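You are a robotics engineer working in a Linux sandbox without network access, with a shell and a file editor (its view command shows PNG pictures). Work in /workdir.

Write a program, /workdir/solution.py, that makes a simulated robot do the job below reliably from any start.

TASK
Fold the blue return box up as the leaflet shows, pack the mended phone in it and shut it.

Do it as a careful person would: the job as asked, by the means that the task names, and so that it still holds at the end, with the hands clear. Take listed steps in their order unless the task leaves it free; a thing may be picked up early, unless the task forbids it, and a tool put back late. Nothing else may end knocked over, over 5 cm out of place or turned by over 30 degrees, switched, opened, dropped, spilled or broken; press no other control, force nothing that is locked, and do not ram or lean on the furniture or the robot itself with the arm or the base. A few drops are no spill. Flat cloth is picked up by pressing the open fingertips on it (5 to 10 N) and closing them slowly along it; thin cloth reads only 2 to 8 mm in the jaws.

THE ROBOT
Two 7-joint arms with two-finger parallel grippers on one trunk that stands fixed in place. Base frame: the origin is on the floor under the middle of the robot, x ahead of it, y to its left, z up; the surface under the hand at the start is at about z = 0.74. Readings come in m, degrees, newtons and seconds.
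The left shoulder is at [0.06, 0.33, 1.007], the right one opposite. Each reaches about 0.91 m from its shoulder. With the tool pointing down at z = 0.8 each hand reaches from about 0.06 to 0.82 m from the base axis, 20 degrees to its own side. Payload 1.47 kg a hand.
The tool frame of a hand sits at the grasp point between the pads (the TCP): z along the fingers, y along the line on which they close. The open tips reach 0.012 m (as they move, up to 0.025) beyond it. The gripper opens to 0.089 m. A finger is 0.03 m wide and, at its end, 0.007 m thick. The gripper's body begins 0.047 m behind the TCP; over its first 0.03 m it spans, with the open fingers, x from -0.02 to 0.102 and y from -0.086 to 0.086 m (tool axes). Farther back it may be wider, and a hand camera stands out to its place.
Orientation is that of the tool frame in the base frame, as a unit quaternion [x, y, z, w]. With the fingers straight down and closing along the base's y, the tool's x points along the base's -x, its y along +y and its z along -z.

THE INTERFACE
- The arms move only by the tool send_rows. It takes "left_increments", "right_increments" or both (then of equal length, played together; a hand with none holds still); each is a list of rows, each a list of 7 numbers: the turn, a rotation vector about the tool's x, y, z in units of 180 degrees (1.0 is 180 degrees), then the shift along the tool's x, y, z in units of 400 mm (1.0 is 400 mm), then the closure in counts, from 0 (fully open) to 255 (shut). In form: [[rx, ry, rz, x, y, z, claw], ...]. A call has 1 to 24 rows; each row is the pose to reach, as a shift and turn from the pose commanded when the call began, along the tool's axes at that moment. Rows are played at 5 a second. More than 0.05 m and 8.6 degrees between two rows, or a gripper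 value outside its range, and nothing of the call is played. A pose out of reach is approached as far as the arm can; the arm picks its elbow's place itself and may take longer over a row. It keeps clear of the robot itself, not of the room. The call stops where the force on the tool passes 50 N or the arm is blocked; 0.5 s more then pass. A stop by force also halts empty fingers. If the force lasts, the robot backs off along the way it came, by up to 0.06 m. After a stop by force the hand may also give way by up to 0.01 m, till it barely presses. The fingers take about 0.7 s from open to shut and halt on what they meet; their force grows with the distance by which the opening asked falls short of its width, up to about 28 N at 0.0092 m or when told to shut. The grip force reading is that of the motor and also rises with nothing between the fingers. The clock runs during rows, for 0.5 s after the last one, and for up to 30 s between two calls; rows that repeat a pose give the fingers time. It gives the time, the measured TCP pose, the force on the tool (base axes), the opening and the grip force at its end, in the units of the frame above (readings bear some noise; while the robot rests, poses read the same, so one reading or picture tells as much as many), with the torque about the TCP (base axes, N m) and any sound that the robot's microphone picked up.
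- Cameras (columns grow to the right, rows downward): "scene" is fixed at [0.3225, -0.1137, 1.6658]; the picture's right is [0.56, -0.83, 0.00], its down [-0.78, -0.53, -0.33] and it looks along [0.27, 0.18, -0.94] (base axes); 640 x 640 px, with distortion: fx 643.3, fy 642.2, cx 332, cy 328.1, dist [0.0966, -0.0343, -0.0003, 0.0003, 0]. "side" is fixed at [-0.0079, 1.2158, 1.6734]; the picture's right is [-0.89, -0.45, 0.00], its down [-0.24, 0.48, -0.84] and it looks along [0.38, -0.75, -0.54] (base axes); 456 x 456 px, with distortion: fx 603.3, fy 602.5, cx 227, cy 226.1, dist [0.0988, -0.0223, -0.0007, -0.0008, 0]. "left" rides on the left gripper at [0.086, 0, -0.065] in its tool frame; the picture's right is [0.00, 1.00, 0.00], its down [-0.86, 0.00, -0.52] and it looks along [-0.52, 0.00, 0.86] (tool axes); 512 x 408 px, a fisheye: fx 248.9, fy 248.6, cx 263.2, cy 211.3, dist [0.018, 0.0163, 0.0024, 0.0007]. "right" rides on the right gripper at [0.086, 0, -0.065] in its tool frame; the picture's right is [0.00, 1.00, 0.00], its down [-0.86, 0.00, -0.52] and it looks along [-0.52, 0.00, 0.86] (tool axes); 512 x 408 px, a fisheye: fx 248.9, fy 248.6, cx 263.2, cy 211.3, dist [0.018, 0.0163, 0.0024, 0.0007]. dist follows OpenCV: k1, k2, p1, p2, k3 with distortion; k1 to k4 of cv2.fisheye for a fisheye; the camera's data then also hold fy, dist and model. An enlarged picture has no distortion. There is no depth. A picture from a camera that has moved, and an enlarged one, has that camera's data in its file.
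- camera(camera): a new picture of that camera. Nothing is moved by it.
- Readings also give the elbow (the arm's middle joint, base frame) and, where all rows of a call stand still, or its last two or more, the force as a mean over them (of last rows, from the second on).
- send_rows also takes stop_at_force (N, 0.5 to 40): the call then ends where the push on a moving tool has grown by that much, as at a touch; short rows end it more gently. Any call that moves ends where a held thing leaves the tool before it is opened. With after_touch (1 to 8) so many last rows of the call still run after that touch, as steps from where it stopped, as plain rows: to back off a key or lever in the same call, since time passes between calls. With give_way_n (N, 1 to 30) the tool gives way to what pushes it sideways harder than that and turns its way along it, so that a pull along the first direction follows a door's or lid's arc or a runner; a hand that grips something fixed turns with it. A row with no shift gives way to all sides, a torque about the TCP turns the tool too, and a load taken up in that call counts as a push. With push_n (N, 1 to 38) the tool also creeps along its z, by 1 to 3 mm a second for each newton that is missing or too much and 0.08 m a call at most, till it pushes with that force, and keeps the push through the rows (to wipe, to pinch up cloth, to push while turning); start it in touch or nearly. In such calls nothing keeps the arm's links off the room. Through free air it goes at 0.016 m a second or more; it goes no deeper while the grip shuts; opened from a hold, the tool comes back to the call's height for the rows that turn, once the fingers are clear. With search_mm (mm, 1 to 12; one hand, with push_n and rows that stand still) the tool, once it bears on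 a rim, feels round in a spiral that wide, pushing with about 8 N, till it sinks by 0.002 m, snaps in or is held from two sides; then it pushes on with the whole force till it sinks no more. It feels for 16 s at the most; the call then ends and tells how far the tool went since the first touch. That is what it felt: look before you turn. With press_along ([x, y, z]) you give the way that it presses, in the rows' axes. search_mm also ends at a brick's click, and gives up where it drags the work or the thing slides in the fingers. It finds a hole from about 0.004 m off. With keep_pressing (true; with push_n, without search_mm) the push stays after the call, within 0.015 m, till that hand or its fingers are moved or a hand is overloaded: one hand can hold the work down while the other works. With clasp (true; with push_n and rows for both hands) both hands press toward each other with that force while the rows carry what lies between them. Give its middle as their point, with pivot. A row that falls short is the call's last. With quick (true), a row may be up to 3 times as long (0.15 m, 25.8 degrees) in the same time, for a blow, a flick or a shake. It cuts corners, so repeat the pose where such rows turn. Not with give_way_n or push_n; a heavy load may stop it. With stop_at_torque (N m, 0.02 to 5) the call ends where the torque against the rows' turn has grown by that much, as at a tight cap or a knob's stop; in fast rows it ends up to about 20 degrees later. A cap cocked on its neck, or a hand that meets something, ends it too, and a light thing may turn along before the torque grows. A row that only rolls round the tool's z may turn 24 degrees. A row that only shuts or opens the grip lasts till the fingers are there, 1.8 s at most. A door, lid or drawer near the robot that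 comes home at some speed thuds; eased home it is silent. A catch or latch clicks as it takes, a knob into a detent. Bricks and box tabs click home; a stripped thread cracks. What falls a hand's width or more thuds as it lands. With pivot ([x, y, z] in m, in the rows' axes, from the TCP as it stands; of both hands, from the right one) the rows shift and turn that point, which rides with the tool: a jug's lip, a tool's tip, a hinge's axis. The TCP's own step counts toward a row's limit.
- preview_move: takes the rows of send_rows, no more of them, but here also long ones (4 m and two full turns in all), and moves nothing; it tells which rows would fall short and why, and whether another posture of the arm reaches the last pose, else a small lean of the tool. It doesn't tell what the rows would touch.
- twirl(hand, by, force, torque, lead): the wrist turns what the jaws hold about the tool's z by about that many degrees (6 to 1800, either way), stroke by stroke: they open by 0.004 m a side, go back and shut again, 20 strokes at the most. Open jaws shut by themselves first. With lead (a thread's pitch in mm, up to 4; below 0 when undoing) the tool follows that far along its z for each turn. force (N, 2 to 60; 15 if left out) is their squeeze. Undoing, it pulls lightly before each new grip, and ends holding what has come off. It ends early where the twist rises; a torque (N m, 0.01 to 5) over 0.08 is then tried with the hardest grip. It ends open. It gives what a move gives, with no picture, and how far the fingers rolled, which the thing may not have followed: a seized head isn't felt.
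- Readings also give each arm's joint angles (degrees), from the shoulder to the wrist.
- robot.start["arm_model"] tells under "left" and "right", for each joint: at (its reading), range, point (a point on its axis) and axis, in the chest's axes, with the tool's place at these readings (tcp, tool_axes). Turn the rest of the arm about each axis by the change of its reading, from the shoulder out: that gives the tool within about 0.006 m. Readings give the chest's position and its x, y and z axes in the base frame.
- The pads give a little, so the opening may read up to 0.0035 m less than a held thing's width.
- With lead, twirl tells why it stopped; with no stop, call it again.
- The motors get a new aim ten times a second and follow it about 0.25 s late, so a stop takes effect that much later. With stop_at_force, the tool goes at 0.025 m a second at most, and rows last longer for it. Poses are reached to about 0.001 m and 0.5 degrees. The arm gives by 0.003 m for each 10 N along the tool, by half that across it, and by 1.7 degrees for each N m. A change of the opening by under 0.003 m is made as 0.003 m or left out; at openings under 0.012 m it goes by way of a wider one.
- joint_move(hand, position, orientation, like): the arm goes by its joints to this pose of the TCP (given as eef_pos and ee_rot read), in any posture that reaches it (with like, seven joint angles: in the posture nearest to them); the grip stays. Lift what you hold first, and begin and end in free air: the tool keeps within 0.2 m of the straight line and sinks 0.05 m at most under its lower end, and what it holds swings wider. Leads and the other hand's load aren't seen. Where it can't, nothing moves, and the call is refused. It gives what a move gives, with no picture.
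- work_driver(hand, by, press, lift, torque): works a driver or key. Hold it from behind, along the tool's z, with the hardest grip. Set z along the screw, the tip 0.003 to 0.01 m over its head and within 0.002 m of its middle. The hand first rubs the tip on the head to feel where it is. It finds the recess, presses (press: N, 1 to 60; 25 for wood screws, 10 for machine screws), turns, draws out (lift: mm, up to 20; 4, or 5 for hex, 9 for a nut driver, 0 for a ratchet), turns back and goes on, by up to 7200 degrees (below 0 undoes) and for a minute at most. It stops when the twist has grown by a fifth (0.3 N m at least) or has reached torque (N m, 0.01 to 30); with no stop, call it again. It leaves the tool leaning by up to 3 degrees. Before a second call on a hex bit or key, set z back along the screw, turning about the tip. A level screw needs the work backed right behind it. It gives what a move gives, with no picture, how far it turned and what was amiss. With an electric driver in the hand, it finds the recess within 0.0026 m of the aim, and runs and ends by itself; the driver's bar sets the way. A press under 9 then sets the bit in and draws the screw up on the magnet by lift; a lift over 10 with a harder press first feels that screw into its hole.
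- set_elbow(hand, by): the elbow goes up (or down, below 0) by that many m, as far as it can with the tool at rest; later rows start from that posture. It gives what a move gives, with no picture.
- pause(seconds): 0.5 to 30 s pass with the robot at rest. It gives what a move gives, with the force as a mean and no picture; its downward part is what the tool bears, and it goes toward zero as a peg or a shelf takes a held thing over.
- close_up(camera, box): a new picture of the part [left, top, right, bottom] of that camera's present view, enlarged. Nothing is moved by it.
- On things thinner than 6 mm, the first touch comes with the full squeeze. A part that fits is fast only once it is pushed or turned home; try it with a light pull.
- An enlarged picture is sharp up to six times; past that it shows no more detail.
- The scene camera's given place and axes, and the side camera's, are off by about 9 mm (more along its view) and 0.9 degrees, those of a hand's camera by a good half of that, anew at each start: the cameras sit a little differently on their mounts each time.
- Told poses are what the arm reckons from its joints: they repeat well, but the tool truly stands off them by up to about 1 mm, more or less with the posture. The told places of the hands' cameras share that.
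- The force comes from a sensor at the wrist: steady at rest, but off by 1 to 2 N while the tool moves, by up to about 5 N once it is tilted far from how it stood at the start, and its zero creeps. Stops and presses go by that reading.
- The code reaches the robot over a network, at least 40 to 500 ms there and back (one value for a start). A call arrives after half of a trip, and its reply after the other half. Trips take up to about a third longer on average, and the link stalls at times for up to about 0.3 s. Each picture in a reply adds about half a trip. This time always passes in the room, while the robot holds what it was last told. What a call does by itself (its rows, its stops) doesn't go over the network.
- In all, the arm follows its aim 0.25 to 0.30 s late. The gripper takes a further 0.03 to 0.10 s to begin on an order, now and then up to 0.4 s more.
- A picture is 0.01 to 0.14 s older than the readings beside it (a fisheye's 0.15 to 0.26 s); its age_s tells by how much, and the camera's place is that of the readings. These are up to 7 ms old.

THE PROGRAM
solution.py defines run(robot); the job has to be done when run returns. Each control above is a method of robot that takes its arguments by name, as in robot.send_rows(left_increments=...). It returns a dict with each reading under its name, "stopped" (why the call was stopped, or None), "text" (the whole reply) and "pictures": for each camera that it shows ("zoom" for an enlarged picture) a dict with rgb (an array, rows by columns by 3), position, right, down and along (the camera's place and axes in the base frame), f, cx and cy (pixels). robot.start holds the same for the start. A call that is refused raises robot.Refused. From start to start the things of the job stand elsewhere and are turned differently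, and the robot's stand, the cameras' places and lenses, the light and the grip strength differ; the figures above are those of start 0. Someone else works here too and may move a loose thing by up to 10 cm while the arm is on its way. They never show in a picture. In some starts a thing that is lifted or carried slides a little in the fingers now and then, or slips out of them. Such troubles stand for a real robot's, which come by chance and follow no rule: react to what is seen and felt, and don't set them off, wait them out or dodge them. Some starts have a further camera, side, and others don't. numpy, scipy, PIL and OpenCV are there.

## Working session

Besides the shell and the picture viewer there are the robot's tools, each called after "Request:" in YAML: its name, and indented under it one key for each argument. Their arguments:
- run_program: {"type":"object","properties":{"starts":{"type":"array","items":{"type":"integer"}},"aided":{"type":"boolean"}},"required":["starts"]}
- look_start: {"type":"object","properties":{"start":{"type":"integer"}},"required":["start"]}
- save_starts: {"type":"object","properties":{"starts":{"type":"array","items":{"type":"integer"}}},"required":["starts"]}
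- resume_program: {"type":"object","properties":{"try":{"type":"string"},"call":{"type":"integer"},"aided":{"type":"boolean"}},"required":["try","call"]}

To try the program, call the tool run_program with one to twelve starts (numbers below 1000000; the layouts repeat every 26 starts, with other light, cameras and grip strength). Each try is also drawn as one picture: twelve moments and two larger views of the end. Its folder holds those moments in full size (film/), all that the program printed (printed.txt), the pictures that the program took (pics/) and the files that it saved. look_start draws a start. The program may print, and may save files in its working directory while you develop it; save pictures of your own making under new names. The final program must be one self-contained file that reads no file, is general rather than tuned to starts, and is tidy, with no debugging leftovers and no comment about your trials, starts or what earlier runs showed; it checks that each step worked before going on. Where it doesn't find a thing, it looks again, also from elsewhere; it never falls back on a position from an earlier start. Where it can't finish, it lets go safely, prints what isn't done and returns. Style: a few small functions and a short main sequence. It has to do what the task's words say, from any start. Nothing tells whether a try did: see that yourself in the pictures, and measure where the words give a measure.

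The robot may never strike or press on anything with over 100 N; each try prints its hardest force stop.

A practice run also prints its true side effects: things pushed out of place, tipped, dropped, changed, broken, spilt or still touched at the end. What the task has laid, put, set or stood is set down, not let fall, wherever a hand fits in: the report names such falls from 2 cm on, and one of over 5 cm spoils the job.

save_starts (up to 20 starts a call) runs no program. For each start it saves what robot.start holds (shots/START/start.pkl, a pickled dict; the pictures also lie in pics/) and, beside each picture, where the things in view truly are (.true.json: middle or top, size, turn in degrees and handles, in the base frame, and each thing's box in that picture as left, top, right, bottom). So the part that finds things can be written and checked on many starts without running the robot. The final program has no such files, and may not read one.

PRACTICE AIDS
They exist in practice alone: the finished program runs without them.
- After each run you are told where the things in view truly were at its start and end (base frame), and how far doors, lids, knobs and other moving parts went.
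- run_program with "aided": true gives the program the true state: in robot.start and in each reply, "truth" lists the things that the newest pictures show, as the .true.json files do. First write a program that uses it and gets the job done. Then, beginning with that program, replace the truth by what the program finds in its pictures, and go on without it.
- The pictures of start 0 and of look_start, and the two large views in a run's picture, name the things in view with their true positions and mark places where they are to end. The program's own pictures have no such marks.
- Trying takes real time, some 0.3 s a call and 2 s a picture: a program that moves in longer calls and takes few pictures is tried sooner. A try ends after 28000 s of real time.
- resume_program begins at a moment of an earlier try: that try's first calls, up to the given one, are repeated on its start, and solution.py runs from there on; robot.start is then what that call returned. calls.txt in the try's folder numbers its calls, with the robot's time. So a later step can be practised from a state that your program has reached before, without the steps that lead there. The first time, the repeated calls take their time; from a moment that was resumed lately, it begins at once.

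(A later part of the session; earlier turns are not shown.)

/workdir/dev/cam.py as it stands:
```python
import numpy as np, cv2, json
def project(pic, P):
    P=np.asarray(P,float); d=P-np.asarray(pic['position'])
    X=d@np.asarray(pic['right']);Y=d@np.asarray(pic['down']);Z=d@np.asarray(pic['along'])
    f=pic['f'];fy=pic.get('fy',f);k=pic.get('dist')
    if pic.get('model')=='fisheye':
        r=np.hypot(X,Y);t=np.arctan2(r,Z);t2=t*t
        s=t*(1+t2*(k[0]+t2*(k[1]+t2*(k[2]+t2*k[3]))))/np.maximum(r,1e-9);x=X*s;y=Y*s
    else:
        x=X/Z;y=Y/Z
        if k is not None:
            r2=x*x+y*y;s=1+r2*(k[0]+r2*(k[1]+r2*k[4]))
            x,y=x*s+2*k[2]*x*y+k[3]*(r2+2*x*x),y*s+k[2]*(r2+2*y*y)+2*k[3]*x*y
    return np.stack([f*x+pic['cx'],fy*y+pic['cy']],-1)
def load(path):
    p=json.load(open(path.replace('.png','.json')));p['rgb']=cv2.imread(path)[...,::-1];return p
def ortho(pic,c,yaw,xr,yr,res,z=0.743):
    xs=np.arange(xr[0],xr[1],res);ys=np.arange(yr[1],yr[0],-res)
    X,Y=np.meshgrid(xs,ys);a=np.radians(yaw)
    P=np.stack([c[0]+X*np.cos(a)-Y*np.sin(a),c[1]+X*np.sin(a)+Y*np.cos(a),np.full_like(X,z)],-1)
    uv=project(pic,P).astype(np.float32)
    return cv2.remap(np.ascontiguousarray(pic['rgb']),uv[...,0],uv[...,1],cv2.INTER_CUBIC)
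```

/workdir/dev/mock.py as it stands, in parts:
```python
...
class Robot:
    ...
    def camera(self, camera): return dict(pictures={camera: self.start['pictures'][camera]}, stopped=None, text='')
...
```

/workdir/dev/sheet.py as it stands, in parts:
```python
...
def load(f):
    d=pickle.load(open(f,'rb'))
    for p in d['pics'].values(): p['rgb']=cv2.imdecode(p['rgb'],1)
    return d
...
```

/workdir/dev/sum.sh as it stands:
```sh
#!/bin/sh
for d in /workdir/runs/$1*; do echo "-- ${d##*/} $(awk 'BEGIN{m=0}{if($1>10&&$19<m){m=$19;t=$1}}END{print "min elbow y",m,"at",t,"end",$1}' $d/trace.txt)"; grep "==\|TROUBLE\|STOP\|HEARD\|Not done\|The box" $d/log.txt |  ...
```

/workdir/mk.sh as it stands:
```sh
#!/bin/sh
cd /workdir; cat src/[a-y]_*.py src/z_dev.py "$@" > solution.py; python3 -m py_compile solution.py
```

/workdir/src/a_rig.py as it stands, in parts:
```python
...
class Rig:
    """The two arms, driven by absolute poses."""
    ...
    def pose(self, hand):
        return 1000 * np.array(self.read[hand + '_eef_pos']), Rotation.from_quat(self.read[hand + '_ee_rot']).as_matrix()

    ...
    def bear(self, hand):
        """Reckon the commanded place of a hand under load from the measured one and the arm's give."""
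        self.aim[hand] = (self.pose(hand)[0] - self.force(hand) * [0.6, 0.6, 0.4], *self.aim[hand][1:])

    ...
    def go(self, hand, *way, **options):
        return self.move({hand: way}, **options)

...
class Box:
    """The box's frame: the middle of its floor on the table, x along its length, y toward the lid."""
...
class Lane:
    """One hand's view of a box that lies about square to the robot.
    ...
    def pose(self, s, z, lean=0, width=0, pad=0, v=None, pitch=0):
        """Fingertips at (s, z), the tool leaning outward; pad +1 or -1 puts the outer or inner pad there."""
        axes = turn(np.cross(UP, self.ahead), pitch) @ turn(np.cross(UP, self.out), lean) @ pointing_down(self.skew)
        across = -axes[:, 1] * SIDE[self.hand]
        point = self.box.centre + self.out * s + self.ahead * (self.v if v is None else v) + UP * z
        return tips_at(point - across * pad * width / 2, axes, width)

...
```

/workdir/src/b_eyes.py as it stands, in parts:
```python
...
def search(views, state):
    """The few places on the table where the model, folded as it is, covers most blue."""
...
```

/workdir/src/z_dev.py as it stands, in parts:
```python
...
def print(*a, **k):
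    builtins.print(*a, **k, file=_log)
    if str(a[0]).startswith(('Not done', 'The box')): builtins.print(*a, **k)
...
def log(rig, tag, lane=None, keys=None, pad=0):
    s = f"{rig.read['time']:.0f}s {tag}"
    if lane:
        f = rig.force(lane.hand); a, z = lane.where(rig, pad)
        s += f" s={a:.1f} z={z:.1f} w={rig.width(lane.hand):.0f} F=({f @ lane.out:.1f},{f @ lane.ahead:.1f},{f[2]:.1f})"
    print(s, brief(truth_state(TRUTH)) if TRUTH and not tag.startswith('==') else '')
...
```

```bash
cd /workdir; cp -r src src_v3; sh dev/sum.sh 081; grep "LOOK\|PHONE\|==\|TROUBLE\|stroke" runs/081_start0/log.txt | sed 's/\] .* | err/] err/' | cut -c1-150
```

```text
-- 081_start0 min elbow y -379 at 73 end 970
54s == CALIB11 [638,31,55] | err (2.3,0.4,0.3) lay [601.3 57. ]; STOP stopped in row 3 (right hand): the held thing left the too; STOP stopped in row 1 (right hand): the held thing left the too; STOP stopped in row 3 (right hand): the held thing left the too; STOP stopped in row 5 (right hand): the held thing left the too; STOP stopped in row 7 (right hand): the held thing left the too; HEARD 'click, click';602s == locking a side wall (3) ; HEARD 'click, click';The box is folded and shut, with the phone in it.;
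-- 081_start13 min elbow y -394 at 81 end 869
61s == CALIB11 [530,88,-44] | err (-1.2,0.1,0.5) lay [560.8 120.7]; HEARD 'click, click'; HEARD 'click, click';The box is folded and shut, with the phone in it.;
-- 081_start7 min elbow y -352 at 70 end 766
52s == CALIB11 [567,154,-55] | err (0.6,0.1,-0.2) lay [603.6 179.8]; HEARD 'click, click'; HEARD 'click, click';The box is folded and shut, with the phone in it.;
54s == CALIB11 [638,31,55] err (2.3,0.4,0.3)  lay [601.3  57. ]
56s PHONE11 [ 595.5 -207.1] err [ 1.5 -2.1] -0
58s PHONE12 [ 595.5 -207.2] err [ 1.5 -2.2] -0
62s PHONE13 [ 591.7 -203. ] err [-2.3  2. ] -0
81s PHONE14 [ 542.5 -297.2] err [ 2.5 -1.2] 0
81s == moving the phone out of the way (1) 
83s LOOK15 0.79 [639,31,55] err (2.7,0.5,0.4) 
87s LOOK16 0.68 [638,31,55] err (2.1,0.1,0.3) 
94s stroke -0 [-100.    -8.4    0. ] F=8.3 7.1 [561,24,56] 
97s LOOK17 0.62 [561,24,56] err (1.8,0.0,-0.1) 
101s LOOK18 0.68 [560,24,56] err (1.5,0.2,-0.1) 
107s stroke -60 [-6.2  0.9  0. ] F=6.0 7.4 [540,8,18] 
110s LOOK19 0.68 [541,7,18] err (0.9,-0.6,0.0) 
114s LOOK20 0.66 [541,8,18] err (1.0,-0.2,-0.0) 
119s stroke -29 [-10.4  -0.2   0. ] F=6.1 8.3 [529,6,7] 
123s LOOK21 0.67 [529,6,7] err (0.7,-0.0,-0.3) 
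126s LOOK22 0.65 [529,6,7] err (0.8,0.2,-0.3) 
131s stroke -11 [-6.2 -0.8  0. ] F=5.7 7.3 [523,6,2] 
135s LOOK23 0.67 [523,6,2] err (0.7,-0.1,-0.5) 
142s LOOK24 0.80 [523,6,2] err (1.0,-0.0,-0.5) 
142s == sliding the blank into place (1) 
167s LOOK25 0.68 [523,5,2] err (0.8,-0.4,-0.5) 
184s LOOK26 0.62 [519,11,2] err (1.2,0.3,-0.5) 
220s LOOK27 0.73 [517,14,1] err (1.4,-0.0,0.3) 
220s == raising the front wall (1) 
232s LOOK28 0.73 [517,14,1] err (0.8,-0.1,0.2) 
242s LOOK29 0.56 [517,15,1] err (0.6,0.6,0.2) 
279s LOOK30 0.70 [516,12,1] err (1.5,0.6,0.0) 
279s == raising the back wall (1) 
299s LOOK31 0.67 [523,63,90] err (1.8,0.5,-0.2) 
299s == turning the box (1) 
316s LOOK32 0.57 [524,64,90] err (1.8,1.3,-0.3) 
350s LOOK33 0.71 [524,65,90] err (1.4,0.6,-0.2) 
370s LOOK34 0.74 [525,65,90] err (1.0,0.9,-0.2) 
435s LOOK35 0.41 [525,61,89] err (1.9,0.0,0.5) bw=87/78 lfe=92/83 lbe=91/84 lwt=41/58 liw=57/36
454s LOOK36 0.63 [527,63,88] err (1.7,1.5,0.4) lfe=92/83 lbe=91/86 lwt=39/58 liw=55/36
536s LOOK37 0.40 [527,56,87] err (2.2,-0.8,0.2) bw=91/78 lfe=91/85 lbe=90/84 lwt=43/58 liw=60/36
554s LOOK38 0.65 [528,59,87] err (1.5,1.1,0.0) lfe=90/85 lwt=39/58 liw=56/36
602s LOOK39 0.65 [529,59,87] err (2.3,1.0,0.1) liw=90/95
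602s == locking a side wall (3) 
616s LOOK40 0.53 [530,58,87] err (0.8,-1.0,-0.2) liw=90/96
651s LOOK41 0.63 [530,60,87] err (1.0,0.4,-0.3) liw=90/96
673s LOOK42 0.63 [530,60,87] err (1.1,1.0,-0.2) liw=90/96
713s LOOK43 0.62 [531,59,87] err (2.6,0.4,-0.2) 
713s == locking a side wall (1) 
755s LOOK44 0.56 [546,58,89] err (2.2,-0.1,-0.4) l=-16/-11
755s == folding a wing of the lid (1) 
797s LOOK45 0.54 [557,59,87] err (2.4,-0.4,0.3) l=-18/-10
797s == folding a wing of the lid (1) 
845s LOOK46 0.69 [557,60,87] err (2.4,-0.4,0.5) 
845s == bending the flap (1) 
867s LOOK47 0.57 [522,2,0] err (2.3,-0.6,0.2) low=83/89
867s == turning the box back (1) 
869s PHONE48 [ 542.5 -296.6] err [ 2.5 -0.6] -1
871s LOOK49 0.64 [522,3,0] err (2.1,-0.3,0.3) 
874s PHONE50 [ 542.5 -295.8] err [2.5 0.2] 0
879s PHONE51 [ 538.8 -295.8] err [-1.2  0.2] 0
887s LOOK52 0.61 [522,1,0] err (2.2,-1.6,0.2) low=83/89
901s PHONE53 [527.5   3.5] err [2.5 0.5] 0
903s LOOK54 0.64 [522,3,0] err (2.2,-0.1,0.2) 
903s == packing the phone (1) 
928s LOOK55 0.61 [524,4,0] err (2.2,1.4,0.1) low=83/89
970s LOOK56 0.75 [525,3,-1] err (2.0,-0.3,0.1) 
970s == shutting the box (1) 
```

View /workdir/runs/081_start0/film.png

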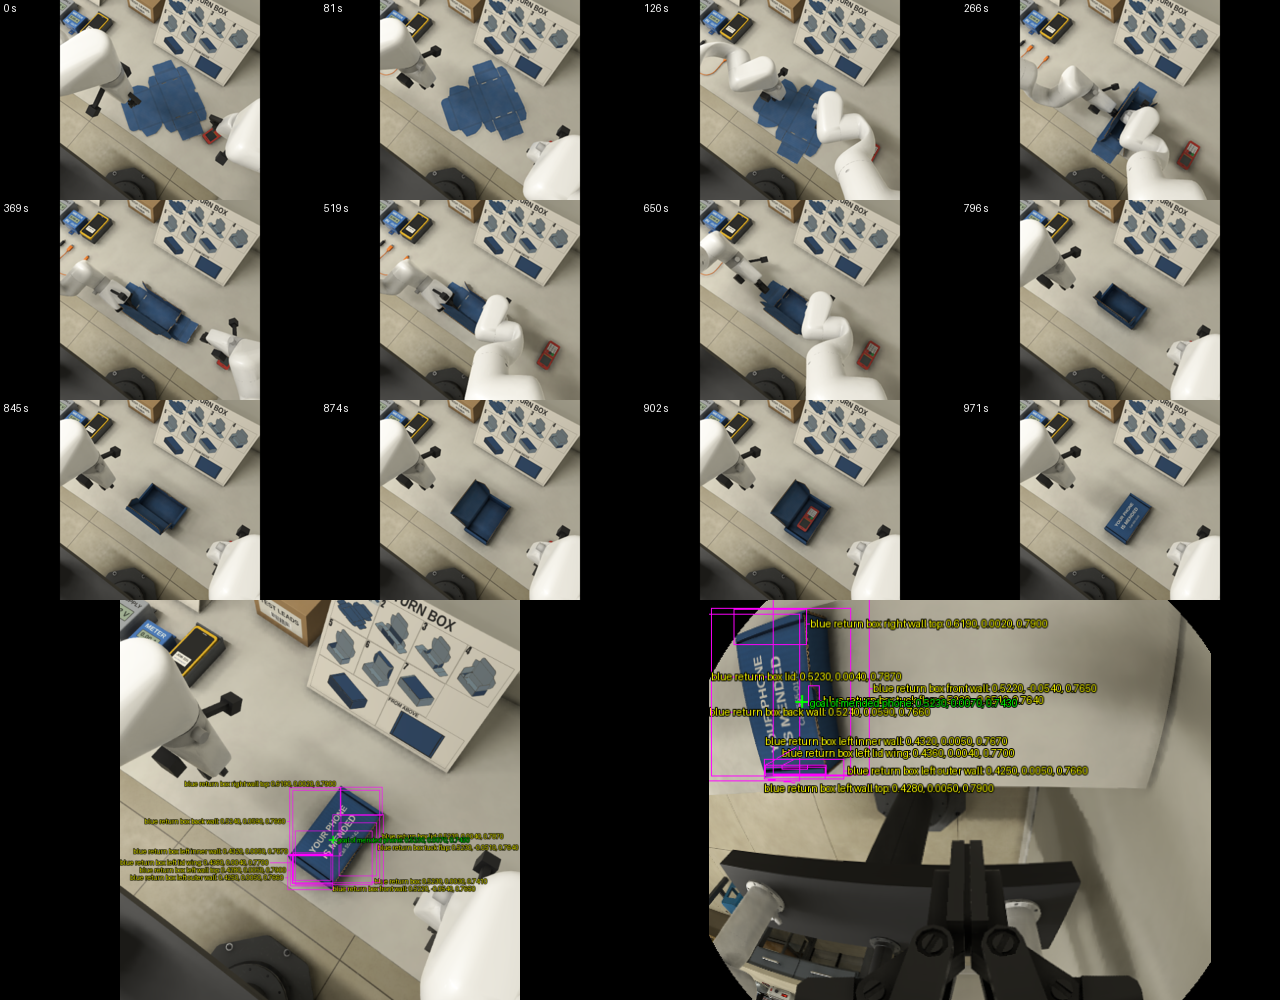

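```bash
cd /workdir; awk '$1+0>=370 && $1+0<=602 || /STOP|HEARD/' runs/081_start0/log.txt | sed 's/ rfe=-[0-9]*//; s/ l=-[0-9]*//' | cut -c1-170; echo; awk '$1+0>=713 && $1+0<=845' runs/081_start0/log.txt | sed 's/ [lr][fb]e=[0-9]*//g; s/ [lr][oi]w=[0-9]*//g; s/ [lr]wt=[0-9]*//g' | cut -c1-170
```

```text
370s LOOK34 0.74 [525,65,90] fw=87 bw=91 lfe=80 lbe=83 low=10 lwt=9 liw=21 | err (1.0,0.9,-0.2) 
376s rising s=97.3 z=62.1 w=0 F=(1.5,-0.2,0.9) [524,64,90] fw=87 bw=90 lfe=89 lbe=89 low=86 lwt=17 liw=32
379s peak s=88.7 z=52.0 w=0 F=(7.3,-5.7,14.1) [524,65,90] fw=87 bw=90 lfe=91 lbe=91 low=91 lwt=88 liw=23
382s corner s=78.8 z=43.1 w=0 F=(3.0,-2.2,19.8) [524,65,90] fw=87 bw=90 lfe=90 lbe=90 low=91 lwt=98 liw=35
386s astride s=66.8 z=41.7 w=45 F=(5.6,-0.9,9.6) [521,63,89] fw=87 bw=90 lfe=90 lbe=90 low=91 lwt=85 liw=27
388s half s=65.5 z=28.2 w=50 F=(13.7,-0.3,11.9) [524,69,90] fw=86 bw=90 lfe=94 lbe=96 low=91 lwt=97 liw=47
390s rolled s=66.1 z=20.1 w=44 F=(7.8,-1.6,18.5) [524,70,90] fw=87 bw=90 lfe=93 lbe=94 low=91 lwt=99 liw=57
406s closing s=90.7 z=19.5 w=44 F=(-1.5,2.4,11.5) [524,67,90] fw=87 bw=90 lfe=92 lbe=92 low=91 lwt=98 liw=58
412s closed s=91.4 z=19.4 w=44 F=(-1.3,1.6,10.4) [524,66,90] fw=87 bw=90 lfe=92 lbe=92 low=91 lwt=98 liw=59
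  STOP stopped in row 3 (right hand): the held thing left the too
418s free s=95.2 z=69.6 w=36 F=(0.1,-0.5,-0.3) [522,62,90] fw=87 bw=90 lfe=84 lbe=87 low=52 lwt=58 liw=36
421s pressed s=88.9 z=51.9 w=0 F=(2.7,-4.2,16.4) [523,64,90] fw=87 bw=90 lfe=92 lbe=88 low=37 lwt=75 liw=51
  STOP stopped in row 1 (right hand): the held thing left the too
  STOP stopped in row 3 (right hand): the held thing left the too
435s LOOK35 0.41 [525,61,89] fw=87 bw=87 lfe=92 lbe=91 low=44 lwt=41 liw=57 | err (1.9,0.0,0.5) bw=87/78 lfe=92/83 lbe=91/84 lwt=41/58 liw=57/36
446s astride s=81.9 z=18.5 w=50 F=(0.4,0.1,-0.2) [523,61,88] fw=87 bw=78 lfe=83 lbe=84 low=42 lwt=58 liw=36
450s clamped s=81.9 z=17.5 w=3 F=(0.7,-1.1,4.8) [525,62,88] fw=87 bw=90 lfe=83 lbe=86 low=42 lwt=58 liw=36
454s LOOK36 0.63 [527,63,88] fw=87 bw=91 lfe=92 lbe=91 low=41 lwt=39 liw=55 | err (1.7,1.5,0.4) lfe=92/83 lbe=91/86 lwt=39/58 liw=55/36
462s rising s=97.0 z=58.3 w=0 F=(0.6,-1.4,-0.8) [526,62,88] fw=87 bw=90 lfe=86 lbe=88 low=66 lwt=63 liw=36
464s peak s=85.8 z=51.8 w=0 F=(5.8,-7.2,18.6) [527,63,89] fw=87 bw=90 lfe=107 lbe=88 low=73 lwt=82 liw=32
467s corner s=78.1 z=47.0 w=0 F=(2.0,0.7,19.0) [527,63,89] fw=87 bw=90 lfe=118 lbe=89 low=80 lwt=80 liw=34
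472s astride s=64.1 z=39.4 w=44 F=(0.9,2.0,4.2) [524,61,88] fw=87 bw=90 lfe=90 lbe=90 low=90 lwt=85 liw=30
474s half s=59.3 z=24.0 w=47 F=(1.8,0.4,5.6) [526,63,88] fw=91 bw=90 lfe=90 lbe=90 low=90 lwt=94 liw=42
476s rolled s=63.8 z=12.3 w=39 F=(-3.2,-0.8,7.5) [526,62,88] fw=91 bw=90 lfe=89 lbe=89 low=88 lwt=98 liw=54
  STOP stopped in row 5 (right hand): the held thing left the too
485s closing s=90.8 z=11.1 w=30 F=(-6.5,-2.3,0.5) [524,55,88] fw=91 bw=90 lfe=89 lbe=89 low=89 lwt=97 liw=62
491s closed s=91.1 z=11.4 w=30 F=(-6.6,-2.2,0.1) [524,55,88] fw=91 bw=90 lfe=89 lbe=89 low=89 lwt=96 liw=63
520s free s=96.5 z=69.8 w=36 F=(-0.1,-0.4,-0.1) [525,59,88] fw=91 bw=90 lfe=87 lbe=86 low=52 lwt=58 liw=36
  STOP stopped in row 7 (right hand): the held thing left the too
524s pressed s=89.0 z=50.9 w=0 F=(2.0,-5.6,16.2) [525,58,88] fw=91 bw=90 lfe=87 lbe=88 low=38 lwt=73 liw=52
536s LOOK37 0.40 [527,56,87] fw=89 bw=91 lfe=91 lbe=90 low=42 lwt=43 liw=60 | err (2.2,-0.8,0.2) bw=91/78 lfe=91/85 lbe=90/84 lwt=43/58 liw=60/36
546s astride s=82.1 z=18.0 w=50 F=(0.4,-0.2,-0.3) [525,57,87] fw=90 bw=78 lfe=85 lbe=84 low=41 lwt=58 liw=36
551s clamped s=81.3 z=17.6 w=3 F=(1.6,-2.7,8.4) [526,58,87] fw=90 bw=90 lfe=85 lbe=85 low=41 lwt=58 liw=36
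554s LOOK38 0.65 [528,59,87] fw=90 bw=91 lfe=90 lbe=90 low=40 lwt=39 liw=56 | err (1.5,1.1,0.0) lfe=90/85 lwt=39/58 liw=56/36
561s rising s=98.7 z=57.3 w=0 F=(1.1,-1.4,-0.2) [527,58,87] fw=90 bw=90 lfe=88 lbe=88 low=76 lwt=58 liw=36
564s peak s=85.9 z=51.9 w=0 F=(3.0,-7.0,20.5) [527,58,87] fw=90 bw=90 lfe=94 lbe=89 low=84 lwt=87 liw=31
567s corner s=82.4 z=43.3 w=0 F=(3.9,-1.3,19.6) [527,58,87] fw=90 bw=90 lfe=90 lbe=90 low=88 lwt=98 liw=44
571s astride s=65.9 z=36.9 w=41 F=(0.6,0.0,1.0) [526,56,86] fw=90 bw=90 lfe=89 lbe=89 low=85 lwt=74 liw=46
573s half s=60.7 z=22.4 w=42 F=(-0.1,-0.0,0.7) [527,57,87] fw=89 bw=90 lfe=89 lbe=89 low=89 lwt=84 liw=48
574s rolled s=69.3 z=9.6 w=35 F=(0.0,0.0,1.9) [527,57,87] fw=89 bw=90 lfe=90 lbe=90 low=90 lwt=96 liw=53
577s closing s=94.9 z=9.3 w=14 F=(-2.0,-0.9,-1.6) [527,57,87] fw=89 bw=90 lfe=90 lbe=90 low=89 lwt=72 liw=101
583s closed s=96.1 z=9.4 w=9 F=(2.2,0.0,-1.8) [527,58,87] fw=89 bw=90 lfe=90 lbe=90 low=90 lwt=70 liw=110
587s free s=94.5 z=71.2 w=36 F=(0.2,-0.7,-0.5) [527,58,87] fw=89 bw=90 lfe=90 lbe=90 low=90 lwt=77 liw=102
  HEARD 'click, click'
589s pressed s=89.2 z=50.1 w=0 F=(2.1,-5.2,12.3) [527,58,87] fw=89 bw=90 lfe=90 lbe=90 low=90 lwt=84 liw=96
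602s LOOK39 0.65 [529,59,87] fw=89 bw=90 lfe=90 lbe=90 low=85 lwt=83 liw=90 | err (2.3,1.0,0.1) liw=90/95
602s == locking a side wall (3) 
  HEARD 'click, click'

713s LOOK43 0.62 [531,59,87] fw=90 bw=89 l=-20 | err (2.6,0.4,-0.2) 
713s == locking a side wall (1) 
721s astride s=35.0 z=144.0 w=70 F=(-0.0,-1.4,-1.1) [528,59,87] fw=89 bw=90 l=-21
723s lid held 3.5 s=35.0 z=151.8 w=4 F=(-0.1,-0.4,2.1) [538,56,86] fw=89 bw=90 l=-4 tf=4
730s wing s=64.2 z=113.8 w=0 F=(2.6,1.0,-0.5) [535,54,86] fw=89 bw=91 l=-4 tf=3 rlw=144
744s off s=158.8 z=135.2 w=0 F=(0.2,-0.3,-0.5) [532,57,87] fw=89 bw=91 rlw=86
755s LOOK44 0.56 [546,58,89] fw=90 bw=92 l=-16 rlw=87 | err (2.2,-0.1,-0.4) l=-16/-11
755s == folding a wing of the lid (1) 
762s astride s=34.8 z=145.6 w=70 F=(0.1,-0.4,-0.3) [544,58,89] fw=89 bw=91 l=-11 rlw=86
765s lid held 3.2 s=35.7 z=149.9 w=3 F=(0.6,-0.6,0.4) [549,60,89] fw=89 bw=91 rlw=86
772s wing s=63.5 z=114.6 w=0 F=(2.5,-0.7,-1.8) [550,61,89] fw=90 bw=91 l=-3 llw=145 rlw=86
786s off s=157.5 z=135.4 w=0 F=(0.5,-2.2,-2.3) [546,59,89] fw=90 bw=91 llw=85 rlw=86
797s LOOK45 0.54 [557,59,87] fw=90 bw=93 l=-18 llw=86 rlw=87 | err (2.4,-0.4,0.3) l=-18/-10
797s == folding a wing of the lid (1) 
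809s holds s=93.7 z=24.7 w=10 F=(0.4,-1.7,4.4) [556,60,88] fw=90 bw=91 l=-10 llw=85 rlw=86
814s astride s=35.2 z=166.5 w=70 F=(0.4,-0.1,-0.1) [556,60,88] fw=90 bw=91 l=-10 llw=85 rlw=86
816s lid held 3.2 s=35.1 z=171.6 w=3 F=(1.4,-9.1,3.3) [562,58,86] fw=90 bw=91 l=-7 tf=6 llw=84 rlw=86
820s flap s=35.6 z=102.4 w=3 F=(1.3,-2.7,4.3) [556,60,87] fw=90 bw=88 l=-65 tf=104 llw=84 rlw=86
845s LOOK46 0.69 [557,60,87] fw=90 bw=90 l=-38 tf=52 llw=85 rlw=86 | err (2.4,-0.4,0.5) 
845s == bending the flap (1) 
```

```bash
cd /workdir; for s in 7 13; do grep -A12 "s rising" runs/081_start$s/log.txt | grep -v "==\|LOOK" | sed 's/ rfe=-[0-9]*//; s/ l=-[0-9]*//' | cut -c1-130 | head -11;  sed -n '/folding a wing/,$p' runs/081_start$s/log.txt | grep LOOK | cut -c1-40 | head -3;  grep -B9 "folding a wing" runs/081_start$s/log.txt | head -9| sed 's/ [lr][fb]e=[0-9]*//g; s/ [lr][oi]w=[0-9]*//g; s/ [lr]wt=[0-9]*//g' | cut -c1-170; done
```

```text
376s rising s=97.5 z=62.9 w=0 F=(1.1,0.4,2.2) [525,68,90] fw=84 bw=90 lfe=88 lbe=89 low=80 lwt=40 liw=13
379s peak s=88.4 z=52.9 w=0 F=(7.5,-4.9,18.1) [525,68,91] fw=84 bw=90 lfe=93 lbe=99 low=91 lwt=75 liw=8
382s corner s=86.2 z=50.3 w=0 F=(9.0,-1.0,18.2) [525,70,91] fw=84 bw=90 lfe=94 lbe=100 low=91 lwt=88 liw=10
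386s astride s=62.4 z=39.1 w=43 F=(-0.1,-0.2,1.4) [523,67,89] fw=84 bw=90 lfe=90 lbe=90 low=90 lwt=94 liw=16
388s half s=59.1 z=23.6 w=44 F=(-0.3,0.5,2.7) [523,67,90] fw=86 bw=90 lfe=90 lbe=90 low=90 lwt=99 liw=29
389s rolled s=69.1 z=9.1 w=35 F=(-0.5,0.0,2.1) [523,66,90] fw=86 bw=90 lfe=90 lbe=90 low=90 lwt=99 liw=50
392s closing s=94.9 z=10.1 w=14 F=(0.6,1.3,-1.2) [522,65,90] fw=86 bw=90 lfe=89 lbe=90 low=89 lwt=72 liw=101
394s closed s=96.2 z=9.7 w=9 F=(2.5,1.3,-1.0) [523,67,90] fw=86 bw=90 lfe=90 lbe=90 low=90 lwt=71 liw=109
397s free s=95.4 z=69.5 w=36 F=(0.2,0.2,-0.4) [523,67,90] fw=86 bw=90 lfe=90 lbe=90 low=90 lwt=79 liw=100
  HEARD 'click, click'
400s pressed s=89.5 z=49.8 w=0 F=(2.6,-5.2,13.5) [523,67,90] fw=86 bw=90 lfe=90 lbe=90 low=90 lwt=87 liw=92
601s LOOK41 0.72 [548,66,90] fw=89 bw=93
645s LOOK42 0.77 [548,65,90] fw=89 bw=91
666s LOOK43 0.67 [526,3,0] fw=89 bw=91 l
  HEARD 'click, click'
508s pressed s=90.3 z=49.0 w=0 F=(0.7,-4.7,13.3) [524,66,90] fw=89 bw=90 l=-18
519s LOOK39 0.65 [526,65,90] fw=89 bw=92 l=-21 | err (2.7,-0.6,0.3)/90/90
519s == locking a side wall (1) 
528s astride s=34.7 z=142.8 w=70 F=(0.3,0.5,0.0) [523,66,90] fw=89 bw=90 l=-18
530s lid held 3.2 s=35.1 z=151.1 w=3 F=(0.4,0.2,3.2) [532,64,90] fw=89 bw=91 l=-4
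537s wing s=63.0 z=114.5 w=0 F=(2.3,1.7,1.1) [531,63,90] fw=89 bw=91 l=-4 rlw=150
550s off s=157.4 z=135.4 w=0 F=(0.4,0.7,0.5) [529,64,90] fw=89 bw=91 l=-4 rlw=90
561s LOOK40 0.68 [539,64,92] fw=89 bw=91 l=-12 tf=7 rlw=90 | err (1.6,-1.3,-0.1) tf=7/2/90/90
433s rising s=97.6 z=62.4 w=0 F=(0.8,-0.3,2.5) [501,69,90] fw=87 bw=90 lfe=89 lbe=89 low=86 lwt=15 liw=34
436s peak s=88.1 z=52.8 w=0 F=(5.1,-2.2,14.3) [501,70,90] fw=87 bw=90 lfe=91 lbe=91 low=91 lwt=85 liw=24
439s corner s=78.6 z=43.5 w=0 F=(4.1,-3.7,21.0) [501,70,90] fw=87 bw=90 lfe=90 lbe=90 low=91 lwt=99 liw=35
443s astride s=66.8 z=38.3 w=40 F=(0.8,-0.0,1.1) [498,66,89] fw=87 bw=90 lfe=89 lbe=89 low=85 lwt=83 liw=36
445s half s=60.1 z=21.9 w=43 F=(0.1,0.2,1.3) [500,67,90] fw=86 bw=90 lfe=89 lbe=89 low=88 lwt=94 liw=37
447s rolled s=67.8 z=10.6 w=36 F=(0.2,-1.1,3.5) [500,68,90] fw=86 bw=90 lfe=89 lbe=90 low=89 lwt=98 liw=50
450s closing s=95.0 z=9.7 w=16 F=(-0.8,-0.2,-0.5) [500,67,90] fw=86 bw=90 lfe=89 lbe=90 low=89 lwt=73 liw=99
452s closed s=96.1 z=10.0 w=9 F=(2.2,0.9,-2.0) [500,69,90] fw=86 bw=90 lfe=90 lbe=90 low=90 lwt=70 liw=110
456s free s=95.7 z=69.7 w=36 F=(0.3,-0.3,-0.2) [501,68,90] fw=86 bw=90 lfe=90 lbe=90 low=90 lwt=79 liw=100
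  HEARD 'click, click'
459s pressed s=89.4 z=50.2 w=0 F=(2.4,-5.2,13.8) [501,69,90] fw=86 bw=90 lfe=90 lbe=90 low=90 lwt=87 liw=92
680s LOOK40 0.66 [525,63,88] fw=90 bw=92
726s LOOK41 0.70 [526,64,88] fw=90 bw=91
752s LOOK42 0.62 [502,2,0] fw=90 bw=90 l
  HEARD 'click, click'
578s pressed s=90.8 z=49.1 w=0 F=(3.5,-4.5,16.1) [505,66,88] fw=89 bw=90 l=-19
590s LOOK38 0.59 [505,66,88] fw=90 bw=90 l=-20 | err (0.8,0.3,0.1)/90
590s == locking a side wall (1) 
599s astride s=34.5 z=142.7 w=70 F=(0.3,-0.2,-0.1) [504,66,88] fw=89 bw=90 l=-19
602s lid held 3.7 s=35.3 z=150.5 w=4 F=(-0.6,0.6,2.3) [515,63,87] fw=89 bw=90 l=-4 tf=4
609s wing s=61.9 z=114.0 w=0 F=(1.8,2.0,0.2) [512,61,87] fw=89 bw=91 l=-4 rlw=149
623s off s=156.2 z=134.7 w=0 F=(-0.4,0.7,-0.3) [510,63,88] fw=89 bw=91 l=-3 rlw=90
635s LOOK39 0.64 [514,63,89] fw=89 bw=93 l=-14 tf=6 rlw=89 | err (-0.5,0.1,-0.2)/90
```

```bash
cd /workdir; cat dev/elbow.py; cat dev/w9.py | head -40; cat dev/ik.py | head -40
```

```text
"""Replays the right-hand moves of one stage with the min-norm IK and prints the elbow's extremes."""
import sys; sys.path.insert(0,'/workdir/dev')
import mock, pickle, numpy as np, runpy, os, tempfile
from scipy.spatial.transform import Rotation as Rot
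import ik as I
class R2(mock.Robot):
    def __init__(s,n=5):
        super().__init__(n); s.m=s.start['arm_model']; s.q={h:np.array(s.m[h]['at'],float) for h in s.m}; s.rec=[]
    def send_rows(s,left_increments=None,right_increments=None,**o):
        for h,rows in (('left',left_increments),('right',right_increments)):
            if rows is None: continue
            R=Rot.from_quat(s.s[h+'_ee_rot']); p=np.array(s.s[h+'_eef_pos'])*1000
            for a in np.array(rows):
                s.q[h]=I.ik(s.m[h],s.q[h],p+R.apply(a[3:6]*400),(R*Rot.from_rotvec(a[:3]*np.pi)).as_matrix())
                t,r,P,A=I.fk(s.m[h],s.q[h]); s.rec.append((h,t,P[3],s.q[h].copy(),sys._getframe(3).f_code.co_name+':'+str(sys._getframe(3).f_lineno)))
        return super().send_rows(left_increments,right_increments,**o)
    def joint_move(s,hand,position,orientation,like=None):
        s.q[hand]=I.ik(s.m[hand],like,np.array(position)*1000,Rot.from_quat(orientation).as_matrix()); return super().joint_move(hand,position,orientation,like)
    def report(s,tag):
        r=[x for x in s.rec if x[0]=='right']; s.rec=[]
        if not r: return
        x=min(r,key=lambda x:x[2][1]); print(tag,x[4],'tcp',x[1].round(),'elbow',x[2].round(),'J',x[3].round())
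os.chdir(tempfile.mkdtemp()); G=runpy.run_path('/workdir/solution.py')
exec(open('/workdir/dev/elbow.py').read())
globals().update({k:v for k,v in G.items() if k not in('print','run') and not k.startswith('__')})
class Ey:
    def __init__(s,b): s.b=b
    def box(s): s.b.angles={'lid':-22,'front wall':90,'back wall':90}; return s.b
    def phone(s): return s.p
def tr(f):
    try: f()
    except Trouble: pass
def ph(rig,x,y,hd):
    e=Ey(None); e.p=(np.array([x,y,TABLE]),hd); tr(lambda:take_phone(rig,e))
def stages(near,far):
    b0,b9,bf=Box(near,5,0),Box(far,65,90),Box(far,0,0)
    for b in (b0,b9,bf): Ey(b).box()
    R=lambda b,v=0:Lane(b,'right',v)
    yield 'stroke',lambda rig:(stroke(rig,b0,60,0*UP),stroke(rig,b0,-60,0*UP))
    yield 'edge3',lambda rig:(raise_edge(rig,R(b0,-32),104.5,0,((3, 28, 10), (48, 110, 26))),slip_under(rig,R(b0,-32),104.5),crease(rig,R(b0,-32),85,150,35,36),rig.go('right',R(b0).pose(120,100,30),R(b0).pose(15,5,15)),pinch_wall(rig,'right',b0,(-60,-58,18),0),swivel(rig,'right',b0,b9),let_go(rig,'right',110))
    yield 'side',lambda rig:(tr(lambda:fold_side(rig,Ey(b9),'right')),hold_side(rig,R(b9)))
    yield 'takelid',lambda rig:(take_lid(rig,R(b9),100),drop_lid(rig,'right'))
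    yield 'wing',lambda rig:(fold_wing(rig,R(b9)),hold_side(rig,R(b9,25)),swivel(rig,'right',b9,bf),let_go(rig,'right',90))
    yield 'pack',lambda rig:(ph(rig,near+20,-295,0),set_phone(rig, [(bf.at((0, -150, 0)), 0, 17), (bf.at((0, 0, 0)), 0, 76)], 3),lift_lid(rig,bf),tuck_flap(rig,bf))
    yield 'farphone',lambda rig:(ph(rig,637,-375,0),ph(rig,700,-210,80),ph(rig,near-50,-280,-60))
likes=[[55,-17,-35,127,-10,69,25],[35,-14,-18,127,-5,67,19],[20,-14,-4,127,-1,67,16],[5,-14,9,127,2,67,12],[-15,-17,26,127,8,68,6],[-30,-20,39,127,14,69,2]]
import multiprocessing as mp
def job(a):
    (near,far),i,like=a; name,f=list(stages(near,far))[i]
    r=R2(); rig=Rig(r); point, axes, _ = tips_at([450, -230, TABLE + 230], pointing_down(0), 0)
    rig.note(r.joint_move('right',(point/1000).tolist(),Rotation.from_matrix(axes).as_quat().tolist(),like)); rig.settle('right'); rig.aim['right']=(*rig.aim['right'][:2],0)
    f(rig); rec=[x for x in r.rec if x[0]=='right']
    return min(x[2][1]-110*abs(I.fk(r.m['right'],x[3])[3][3][1])+105 for x in rec[::2])
for nf in ((368,431),(450,500),(580,580)):
    with mp.Pool(2) as P: out=P.map(job,[(nf,i,l) for i in range(7) for l in likes])
    for i,(n,_) in enumerate(stages(*nf)): print(nf,n.ljust(9),np.round(out[6*i:6*i+6]))
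import pickle,sys
exec(open('/workdir/src/a_rig.py').read())
np.set_printoptions(suppress=True,precision=1,linewidth=160)
def fk(m,q):
    R=np.eye(3); t=np.zeros(3); P=[];A=[]
    for a,p,d in zip(m['axis'],1000*np.array(m['point']),np.array(q)-m['at']):
        P.append(R@p+t); A.append(R@a); r=turn(a,d); t=t+R@(p-r@p); R=R@r
    o=np.array([0,0,1007.]); return R@(1000*np.array(m['tcp']))+t+o,R@np.array(m['tool_axes']).T,np.array(P)+o,np.array(A)
def ik(m,q,p,R,n=20):
    q=np.array(q,float)
    for i in range(n):
        t,r,P,A=fk(m,q); J=np.vstack([np.cross(A,t-P).T/1000,A.T])
        e=np.r_[(p-t)/1000,Rotation.from_matrix(R@r.T).as_rotvec()]
        if np.abs(e).max()<1e-5: break
        q+=np.degrees(J.T@np.linalg.solve(J@J.T+1e-5*np.eye(6),e))
    return q
if __name__=='__main__':
    s=pickle.load(open('/workdir/shots/6/start.pkl','rb'))
    class Rb: start=s
    rig=Rig(Rb); m=s['arm_model']['right']; q=m['at']; print(fk(m,q)[2][3],s['right_elbow'],fk(m,q)[1],q)
    R=Lane(Box(486,11,-32),'right',-32)
    for tag,way in (('ready -32 130',[R.pose(121,92,9,30)]),('caught -25 128',[R.pose(104,1,9,30,1)]),('lifted -30 130',[R.pose(54,118,36,30,1)]),('away -33 130',[R.pose(100,125,35,30,1)]),('free -40 129',[R.pose(118,85,35)]),('push -38 124',[R.pose(92,18,35)]),('press -33 122',[R.pose(25,3,35)]),('off -24 129',[R.pose(150,139,0)])):
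        for p,r,w in rig.steps('right',way,10,3): q=ik(m,q,p,r)
        rig.aim['right']=way[-1]; print(tag,fk(m,q)[2][3],q)
```

```bash
cd /workdir; awk '$1>=40 && $1<=86 {print $1,"|",$15,$16,$17,"| elbow",$18,$19,$20,"| q",$21,$22,$23,$24,$25,$26,$27}' runs/081_start13/trace.txt | awk 'NR%2==0'; cat dev/wall.py | head -20
```

```text
43 | 594 -114 875 | elbow 230 -291 1248 | q 8 26 16 99 -9 56 73
47 | 584 37 965 | elbow 258 -241 1210 | q 18 38 27 68 -17 78 44
52 | 459 47 895 | elbow 217 -283 1255 | q 4 26 46 104 -22 59 -22
55 | 458 46 944 | elbow 201 -285 1265 | q 2 22 48 100 -18 66 -25
60 | 449 -230 995 | elbow 32 -289 1301 | q -22 -16 32 126 10 68 6
63 | 449 -230 995 | elbow 32 -289 1300 | q -21 -16 32 126 10 68 6
70 | 550 48 1006 | elbow 251 -256 1223 | q 12 35 41 69 -22 83 50
76 | 637 -234 816 | elbow 273 -389 1206 | q -25 40 41 97 -31 55 -13
81 | 631 -235 781 | elbow 281 -394 1195 | q -25 43 41 100 -35 51 -10
import sys; sys.path.insert(0,'dev')
from cam import *
import pickle
from scipy.ndimage import gaussian_filter1d as G
for i in range(26):
    s=pickle.load(open(f'shots/{i}/start.pkl','rb')); p=s['pictures']['right']
    o=ortho(p,(0,0),-90,(.3,.7),(.45,.65),0.002,z=0.74).mean(2); pr=np.median(o,0); d=G(pr,1.5)-G(pr,8)
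    d[pr<20]=0; k=np.argmin(d[10:-10])+10
    print(i,'%.2f'%-(.3+k*.002),'(%.0f)'%d[k],end=' | ')
```

```bash
cd /workdir; cat > dev/sum.py <<'E'
import sys,glob,re,os; sys.path.insert(0,'/workdir/dev')
import pickle,numpy as np, ik as I
m=pickle.load(open('/workdir/shots/0/start.pkl','rb'))['arm_model']['right']
for d in sorted(glob.glob('/workdir/runs/'+sys.argv[1]+'*')):
    if not os.path.exists(d+'/log.txt'): continue
    T=np.loadtxt(d+'/trace.txt',ndmin=2); L=open(d+'/log.txt').read().splitlines()
    M=np.array([r[18]-110*abs(I.fk(m,r[20:27])[3][3][1])+105 for r in T]); M[T[:,0]<5]=0
    ends=[float(l.split('s')[0]) for l in L if '==' in l]+[1e9]; seg=np.searchsorted(ends,T[:,0])
    print('--',os.path.basename(d),f'end {T[-1,0]:.0f}s elbow:',' '.join(f'{k}:{M[seg==k].min():.0f}' for k in np.unique(seg) if M[seg==k].min()<-335),
          'minshare',min([float(l.split()[2]) for l in L if ' LOOK' in l]+[1]),'clicks',sum(l.count('click') for l in L if 'HEARD' in l))
    t=''
    for l in L:
        if re.match(r'\d+s',l): t=l.split()[0]
        if 'left the tool' in l or re.search(r'== .*\([01]\) $',l) or l.strip()=="HEARD 'click, click'": continue
        if re.search('==|TROUBLE|STOP|HEARD|Not done',l): print('   ',t*(l[0]==' '),re.sub(r'; the commanded.*one|\(the readings.*stop\)','',l)[:190])
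E
python3 dev/sum.py 081; python3 dev/sum.py 079 | grep "^--"; grep -n "" runs/081_start0/calls.txt | awk '$2>=375 && $2<=392' | cut -c1-100
```

```text
-- 081_start0 end 970s elbow: 1:-381 4:-346 6:-366 7:-345 11:-353 12:-352 minshare 0.4 clicks 4
     54s == CALIB11 [638,31,55]  | err (2.3,0.4,0.3)  lay [601.3  57. ]
    412s   STOP stopped in row 3 (right hand): the held thing left the too
    421s   STOP stopped in row 1 (right hand): the held thing left the too
    421s   STOP stopped in row 3 (right hand): the held thing left the too
    476s   STOP stopped in row 5 (right hand): the held thing left the too
    520s   STOP stopped in row 7 (right hand): the held thing left the too
     602s == locking a side wall (3) 
-- 081_start13 end 869s elbow: 1:-392 4:-342 6:-344 7:-345 11:-351 12:-350 minshare 0.5 clicks 4
     61s == CALIB11 [530,88,-44]  | err (-1.2,0.1,0.5)  lay [560.8 120.7]
-- 081_start7 end 766s elbow: 1:-356 4:-344 6:-346 7:-345 11:-350 12:-350 minshare 0.5 clicks 4
     52s == CALIB11 [567,154,-55]  | err (0.6,0.1,-0.2)  lay [603.6 179.8]
253:253 376.0 s send_rows
254:254 378.8 s send_rows
255:255 382.0 s send_rows
256:256 386.4 s send_rows
257:257 388.1 s send_rows
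258:258 389.6 s send_rowsTraceback (most recent call last):
  File "/workdir/dev/sum.py", line 8, in <module>
    ends=[float(l.split('s')[0]) for l in L if '==' in l]+[1e9]; seg=np.searchsorted(ends,T[:,0])
          ~~~~~^^^^^^^^^^^^^^^^^
ValueError: could not convert string to float: '== 0 done 58'
```

```bash
cd /workdir; python3 dev/wall.py; echo; cat src_v2/*.py | grep -n "park(" 
```

```text
0 -0.55 (-25) | 1 -0.49 (-15) | 2 -0.48 (-14) | 3 -0.50 (-19) | 4 -0.54 (-22) | 5 -0.50 (-28) | 6 -0.49 (-18) | 7 -0.48 (-19) | 8 -0.50 (-17) | 9 -0.39 (-29) | 10 -0.48 (-20) | 11 -0.48 (-19) | 12 -0.60 (-14) | 13 -0.54 (-18) | 14 -0.54 (-17) | 15 -0.48 (-17) | 16 -0.55 (-22) | 17 -0.49 (-21) | 18 -0.49 (-16) | 19 -0.38 (-32) | 20 -0.48 (-15) | 21 -0.60 (-16) | 22 -0.49 (-17) | 23 -0.53 (-19) | 24 -0.49 (-18) | 25 -0.59 (-15) | 
205:def park(rig, hand, shoulder=12, depth=500):
658:    park(rig, 'right', 10, eyes.box().centre[0])
787:    park(rig, 'right', 22, left.box.centre[0])
895:        park(rig, 'right', -7, eyes.box().centre[0])
909:    park(rig, 'right', 5, depth)
988:    for h in SIDE: park(rig, h)
995:        park(rig, h)
```

```bash
cd /workdir; cat > dev/x1.py <<'E'


def run(robot):
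    rig = Rig(robot); rig.aim['right'] = (*rig.pose('right'), 42)
    snap = lambda: (robot.camera(camera='right'), robot.close_up(camera='right', box=[130, 150, 390, 400]), robot.camera(camera='side'), robot.close_up(camera='scene', box=[280, 330, 480, 530]))
    lane = Lane(Box(525, 65, 90), 'right', -12); log(rig, 'now', lane, None, -1)
    snap(); rig.bear('right')
    rig.go('right', *[lane.pose(s, z, 0, w, -1) for s, z, w in ((58, 33, 45), (60, 22, 43))], step=5); log(rig, 'half', lane, None, -1)
    snap()
E
./mk.sh dev/x1.py
```

```text
(no output)
```

Request:
resume_program:
  try: "081_start0"
  call: 256
  aided: true

```text
start 0: the program ran to its end; ended at 390 s after 9 calls; force stops 0; side effects: return box back is still touched; return box right back ear is still touched; return box left side is still touched; return box left roll is still touched; return box left inner is still touched; picture: runs/082_start0/film.png
truly, at the start (base frame, m): blue return box middle [0.636, 0.031, 0.741], turned 55.0 degrees; mended phone middle [0.594, -0.205, 0.748], turned 69.0 degrees; blue return box inside top [0.633, 0.033, 0.743], turned 55.0 degrees; blue return box left inner wall middle [0.536, -0.114, 0.741], turned to 0.0 degrees (shut 90.0, open 0.0); blue return box left wall top middle [0.551, -0.092, 0.741], turned to 0.0 degrees (shut 90.0, open 0.0); blue return box left front ear middle [0.634, -0.112, 0.741], turned to -0.0 degrees (shut 90.0, open 0.0); blue return box left outer wall middle [0.567, -0.07, 0.741], turned to 0.0 degrees (shut 90.0, open 0.0); blue return box tuck flap middle [0.443, 0.165, 0.741], turned to -0.0 degrees (shut 90.0, open 0.0); blue return box lid middle [0.505, 0.122, 0.741], turned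 to -0.0 degrees (shut 90.0, open 0.0); blue return box left back ear middle [0.503, -0.022, 0.741], turned to 0.0 degrees (shut 90.0, open 0.0); blue return box left lid wing middle [0.444, 0.037, 0.741], turned to 0.0 degrees (shut 90.0, open 0.0); blue return box right lid wing middle [0.563, 0.208, 0.741], turned to 0.0 degrees (shut 90.0, open 0.0); blue return box back wall middle [0.57, 0.077, 0.741], turned to -0.0 degrees (shut 90.0, open 0.0); blue return box front wall middle [0.702, -0.015, 0.741], turned to 0.0 degrees (shut 90.0, open 0.0); blue return box right back ear middle [0.639, 0.174, 0.741], turned to 0.0 degrees (shut 90.0, open 0.0); blue return box right outer wall middle [0.706, 0.132, 0.741], turned to 0.0 degrees (shut 90.0, open 0.0)
truly, at the end (base frame, m): blue return box middle [0.524, 0.069, 0.741], turned 90.0 degrees; mended phone middle [0.54, -0.296, 0.748], turned 90.0 degrees; blue return box inside top [0.52, 0.069, 0.743], turned 90.0 degrees; blue return box left wall top middle [0.525, -0.025, 0.789], turned to 97.4 degrees (shut 90.0, open 0.0); blue return box right back ear middle [0.467, 0.188, 0.764], turned to 0.4 degrees (shut 90.0, open 0.0); blue return box left outer wall middle [0.525, -0.029, 0.766], turned to 90.7 degrees (shut 90.0, open 0.0); blue return box left inner wall middle [0.525, -0.009, 0.769], turned to 48.5 degrees (shut 90.0, open 0.0); blue return box left back ear middle [0.493, -0.024, 0.764], turned to 95.4 degrees (shut 90.0, open 0.0); blue return box left front ear middle [0.558, -0.024, 0.766], turned to 93.9 degrees (shut 90.0, open 0.0); blue return box right outer wall middle [0.523, 0.191, 0.742], turned to 0.2 degrees (shut 90.0, open 0.0); blue return box right lid wing middle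 [0.447, 0.172, 0.842], turned to 0.1 degrees (shut 90.0, open 0.0); blue return box right wall top middle [0.523, 0.219, 0.742], turned to 0.0 degrees (shut 90.0, open 0.0); blue return box left lid wing middle [0.448, -0.036, 0.842], turned to 0.3 degrees (shut 90.0, open 0.0); blue return box right inner wall middle [0.523, 0.245, 0.742], turned to -0.0 degrees (shut 90.0, open 0.0); blue return box back wall middle [0.468, 0.068, 0.766], turned to 89.9 degrees (shut 90.0, open 0.0); blue return box front wall middle [0.582, 0.069, 0.765], turned to 86.5 degrees (shut 90.0, open 0.0)
truly, parts that move: blue return box left inner wall turns from 90 (shut) to 0 (open) degrees: 0 at the start, 0 to 48.5 on the way, 48.5 at the end; blue return box left wall top turns from 90 (shut) to 0 (open) degrees: 0 at the start, 0 to 98.5 on the way, 97.4 at the end; blue return box left front ear turns from 90 (shut) to 0 (open) degrees: -0 at the start, -49.8 to 143.5 on the way, 93.9 at the end; blue return box left outer wall turns from 90 (shut) to 0 (open) degrees: 0 at the start, 0 to 90.7 on the way, 90.7 at the end; blue return box tuck flap turns from 90 (shut) to 0 (open) degrees: -0 at the start, -0.2 to 1.9 on the way, -0.2 at the end; blue return box lid turns from 90 (shut) to 0 (open) degrees: -0 at the start, -44.6 to 9.8 on the way, -21 at the end; blue return box left back ear turns from 90 (shut) to 0 (open) degrees: 0 at the start, -5.6 to 145.5 on the way, 95.4 at the end; blue return box left lid wing turns from 90 (shut) to 0 (open) degrees: 0 at the start, 0 to 0.4 on the way, 0.3 at the end
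```

```bash
cd /workdir; cat runs/082_start0/log.txt; ls runs/082_start0/pics | grep png; python3 - <<'E'
import cv2,glob,numpy as np
F=sorted(glob.glob('/workdir/runs/082_start0/pics/*.png'))[-8:]
I=[cv2.resize(cv2.imread(f),(480,440)) for f in F]
cv2.imwrite('/workdir/dev/v.png',np.vstack([np.hstack([I[0],I[1],I[3]]),np.hstack([I[4],I[5],I[7]])]))
E
```

```text
386s now s=66.7 z=41.5 w=45 F=(5.6,-0.9,9.6) [521,63,89] bw=90 l=-21 lfe=90 lbe=90 low=91 lwt=85 liw=27
389s half s=65.6 z=27.5 w=50 F=(14.0,0.0,11.3) [524,69,90] fw=86 bw=90 l=-21 lfe=94 lbe=96 low=91 lwt=97 liw=48
297_right.png
298_zoom.png
299_side.png
300_zoom.png
302_right.png
303_zoom.png
304_side.png
305_zoom.png
```

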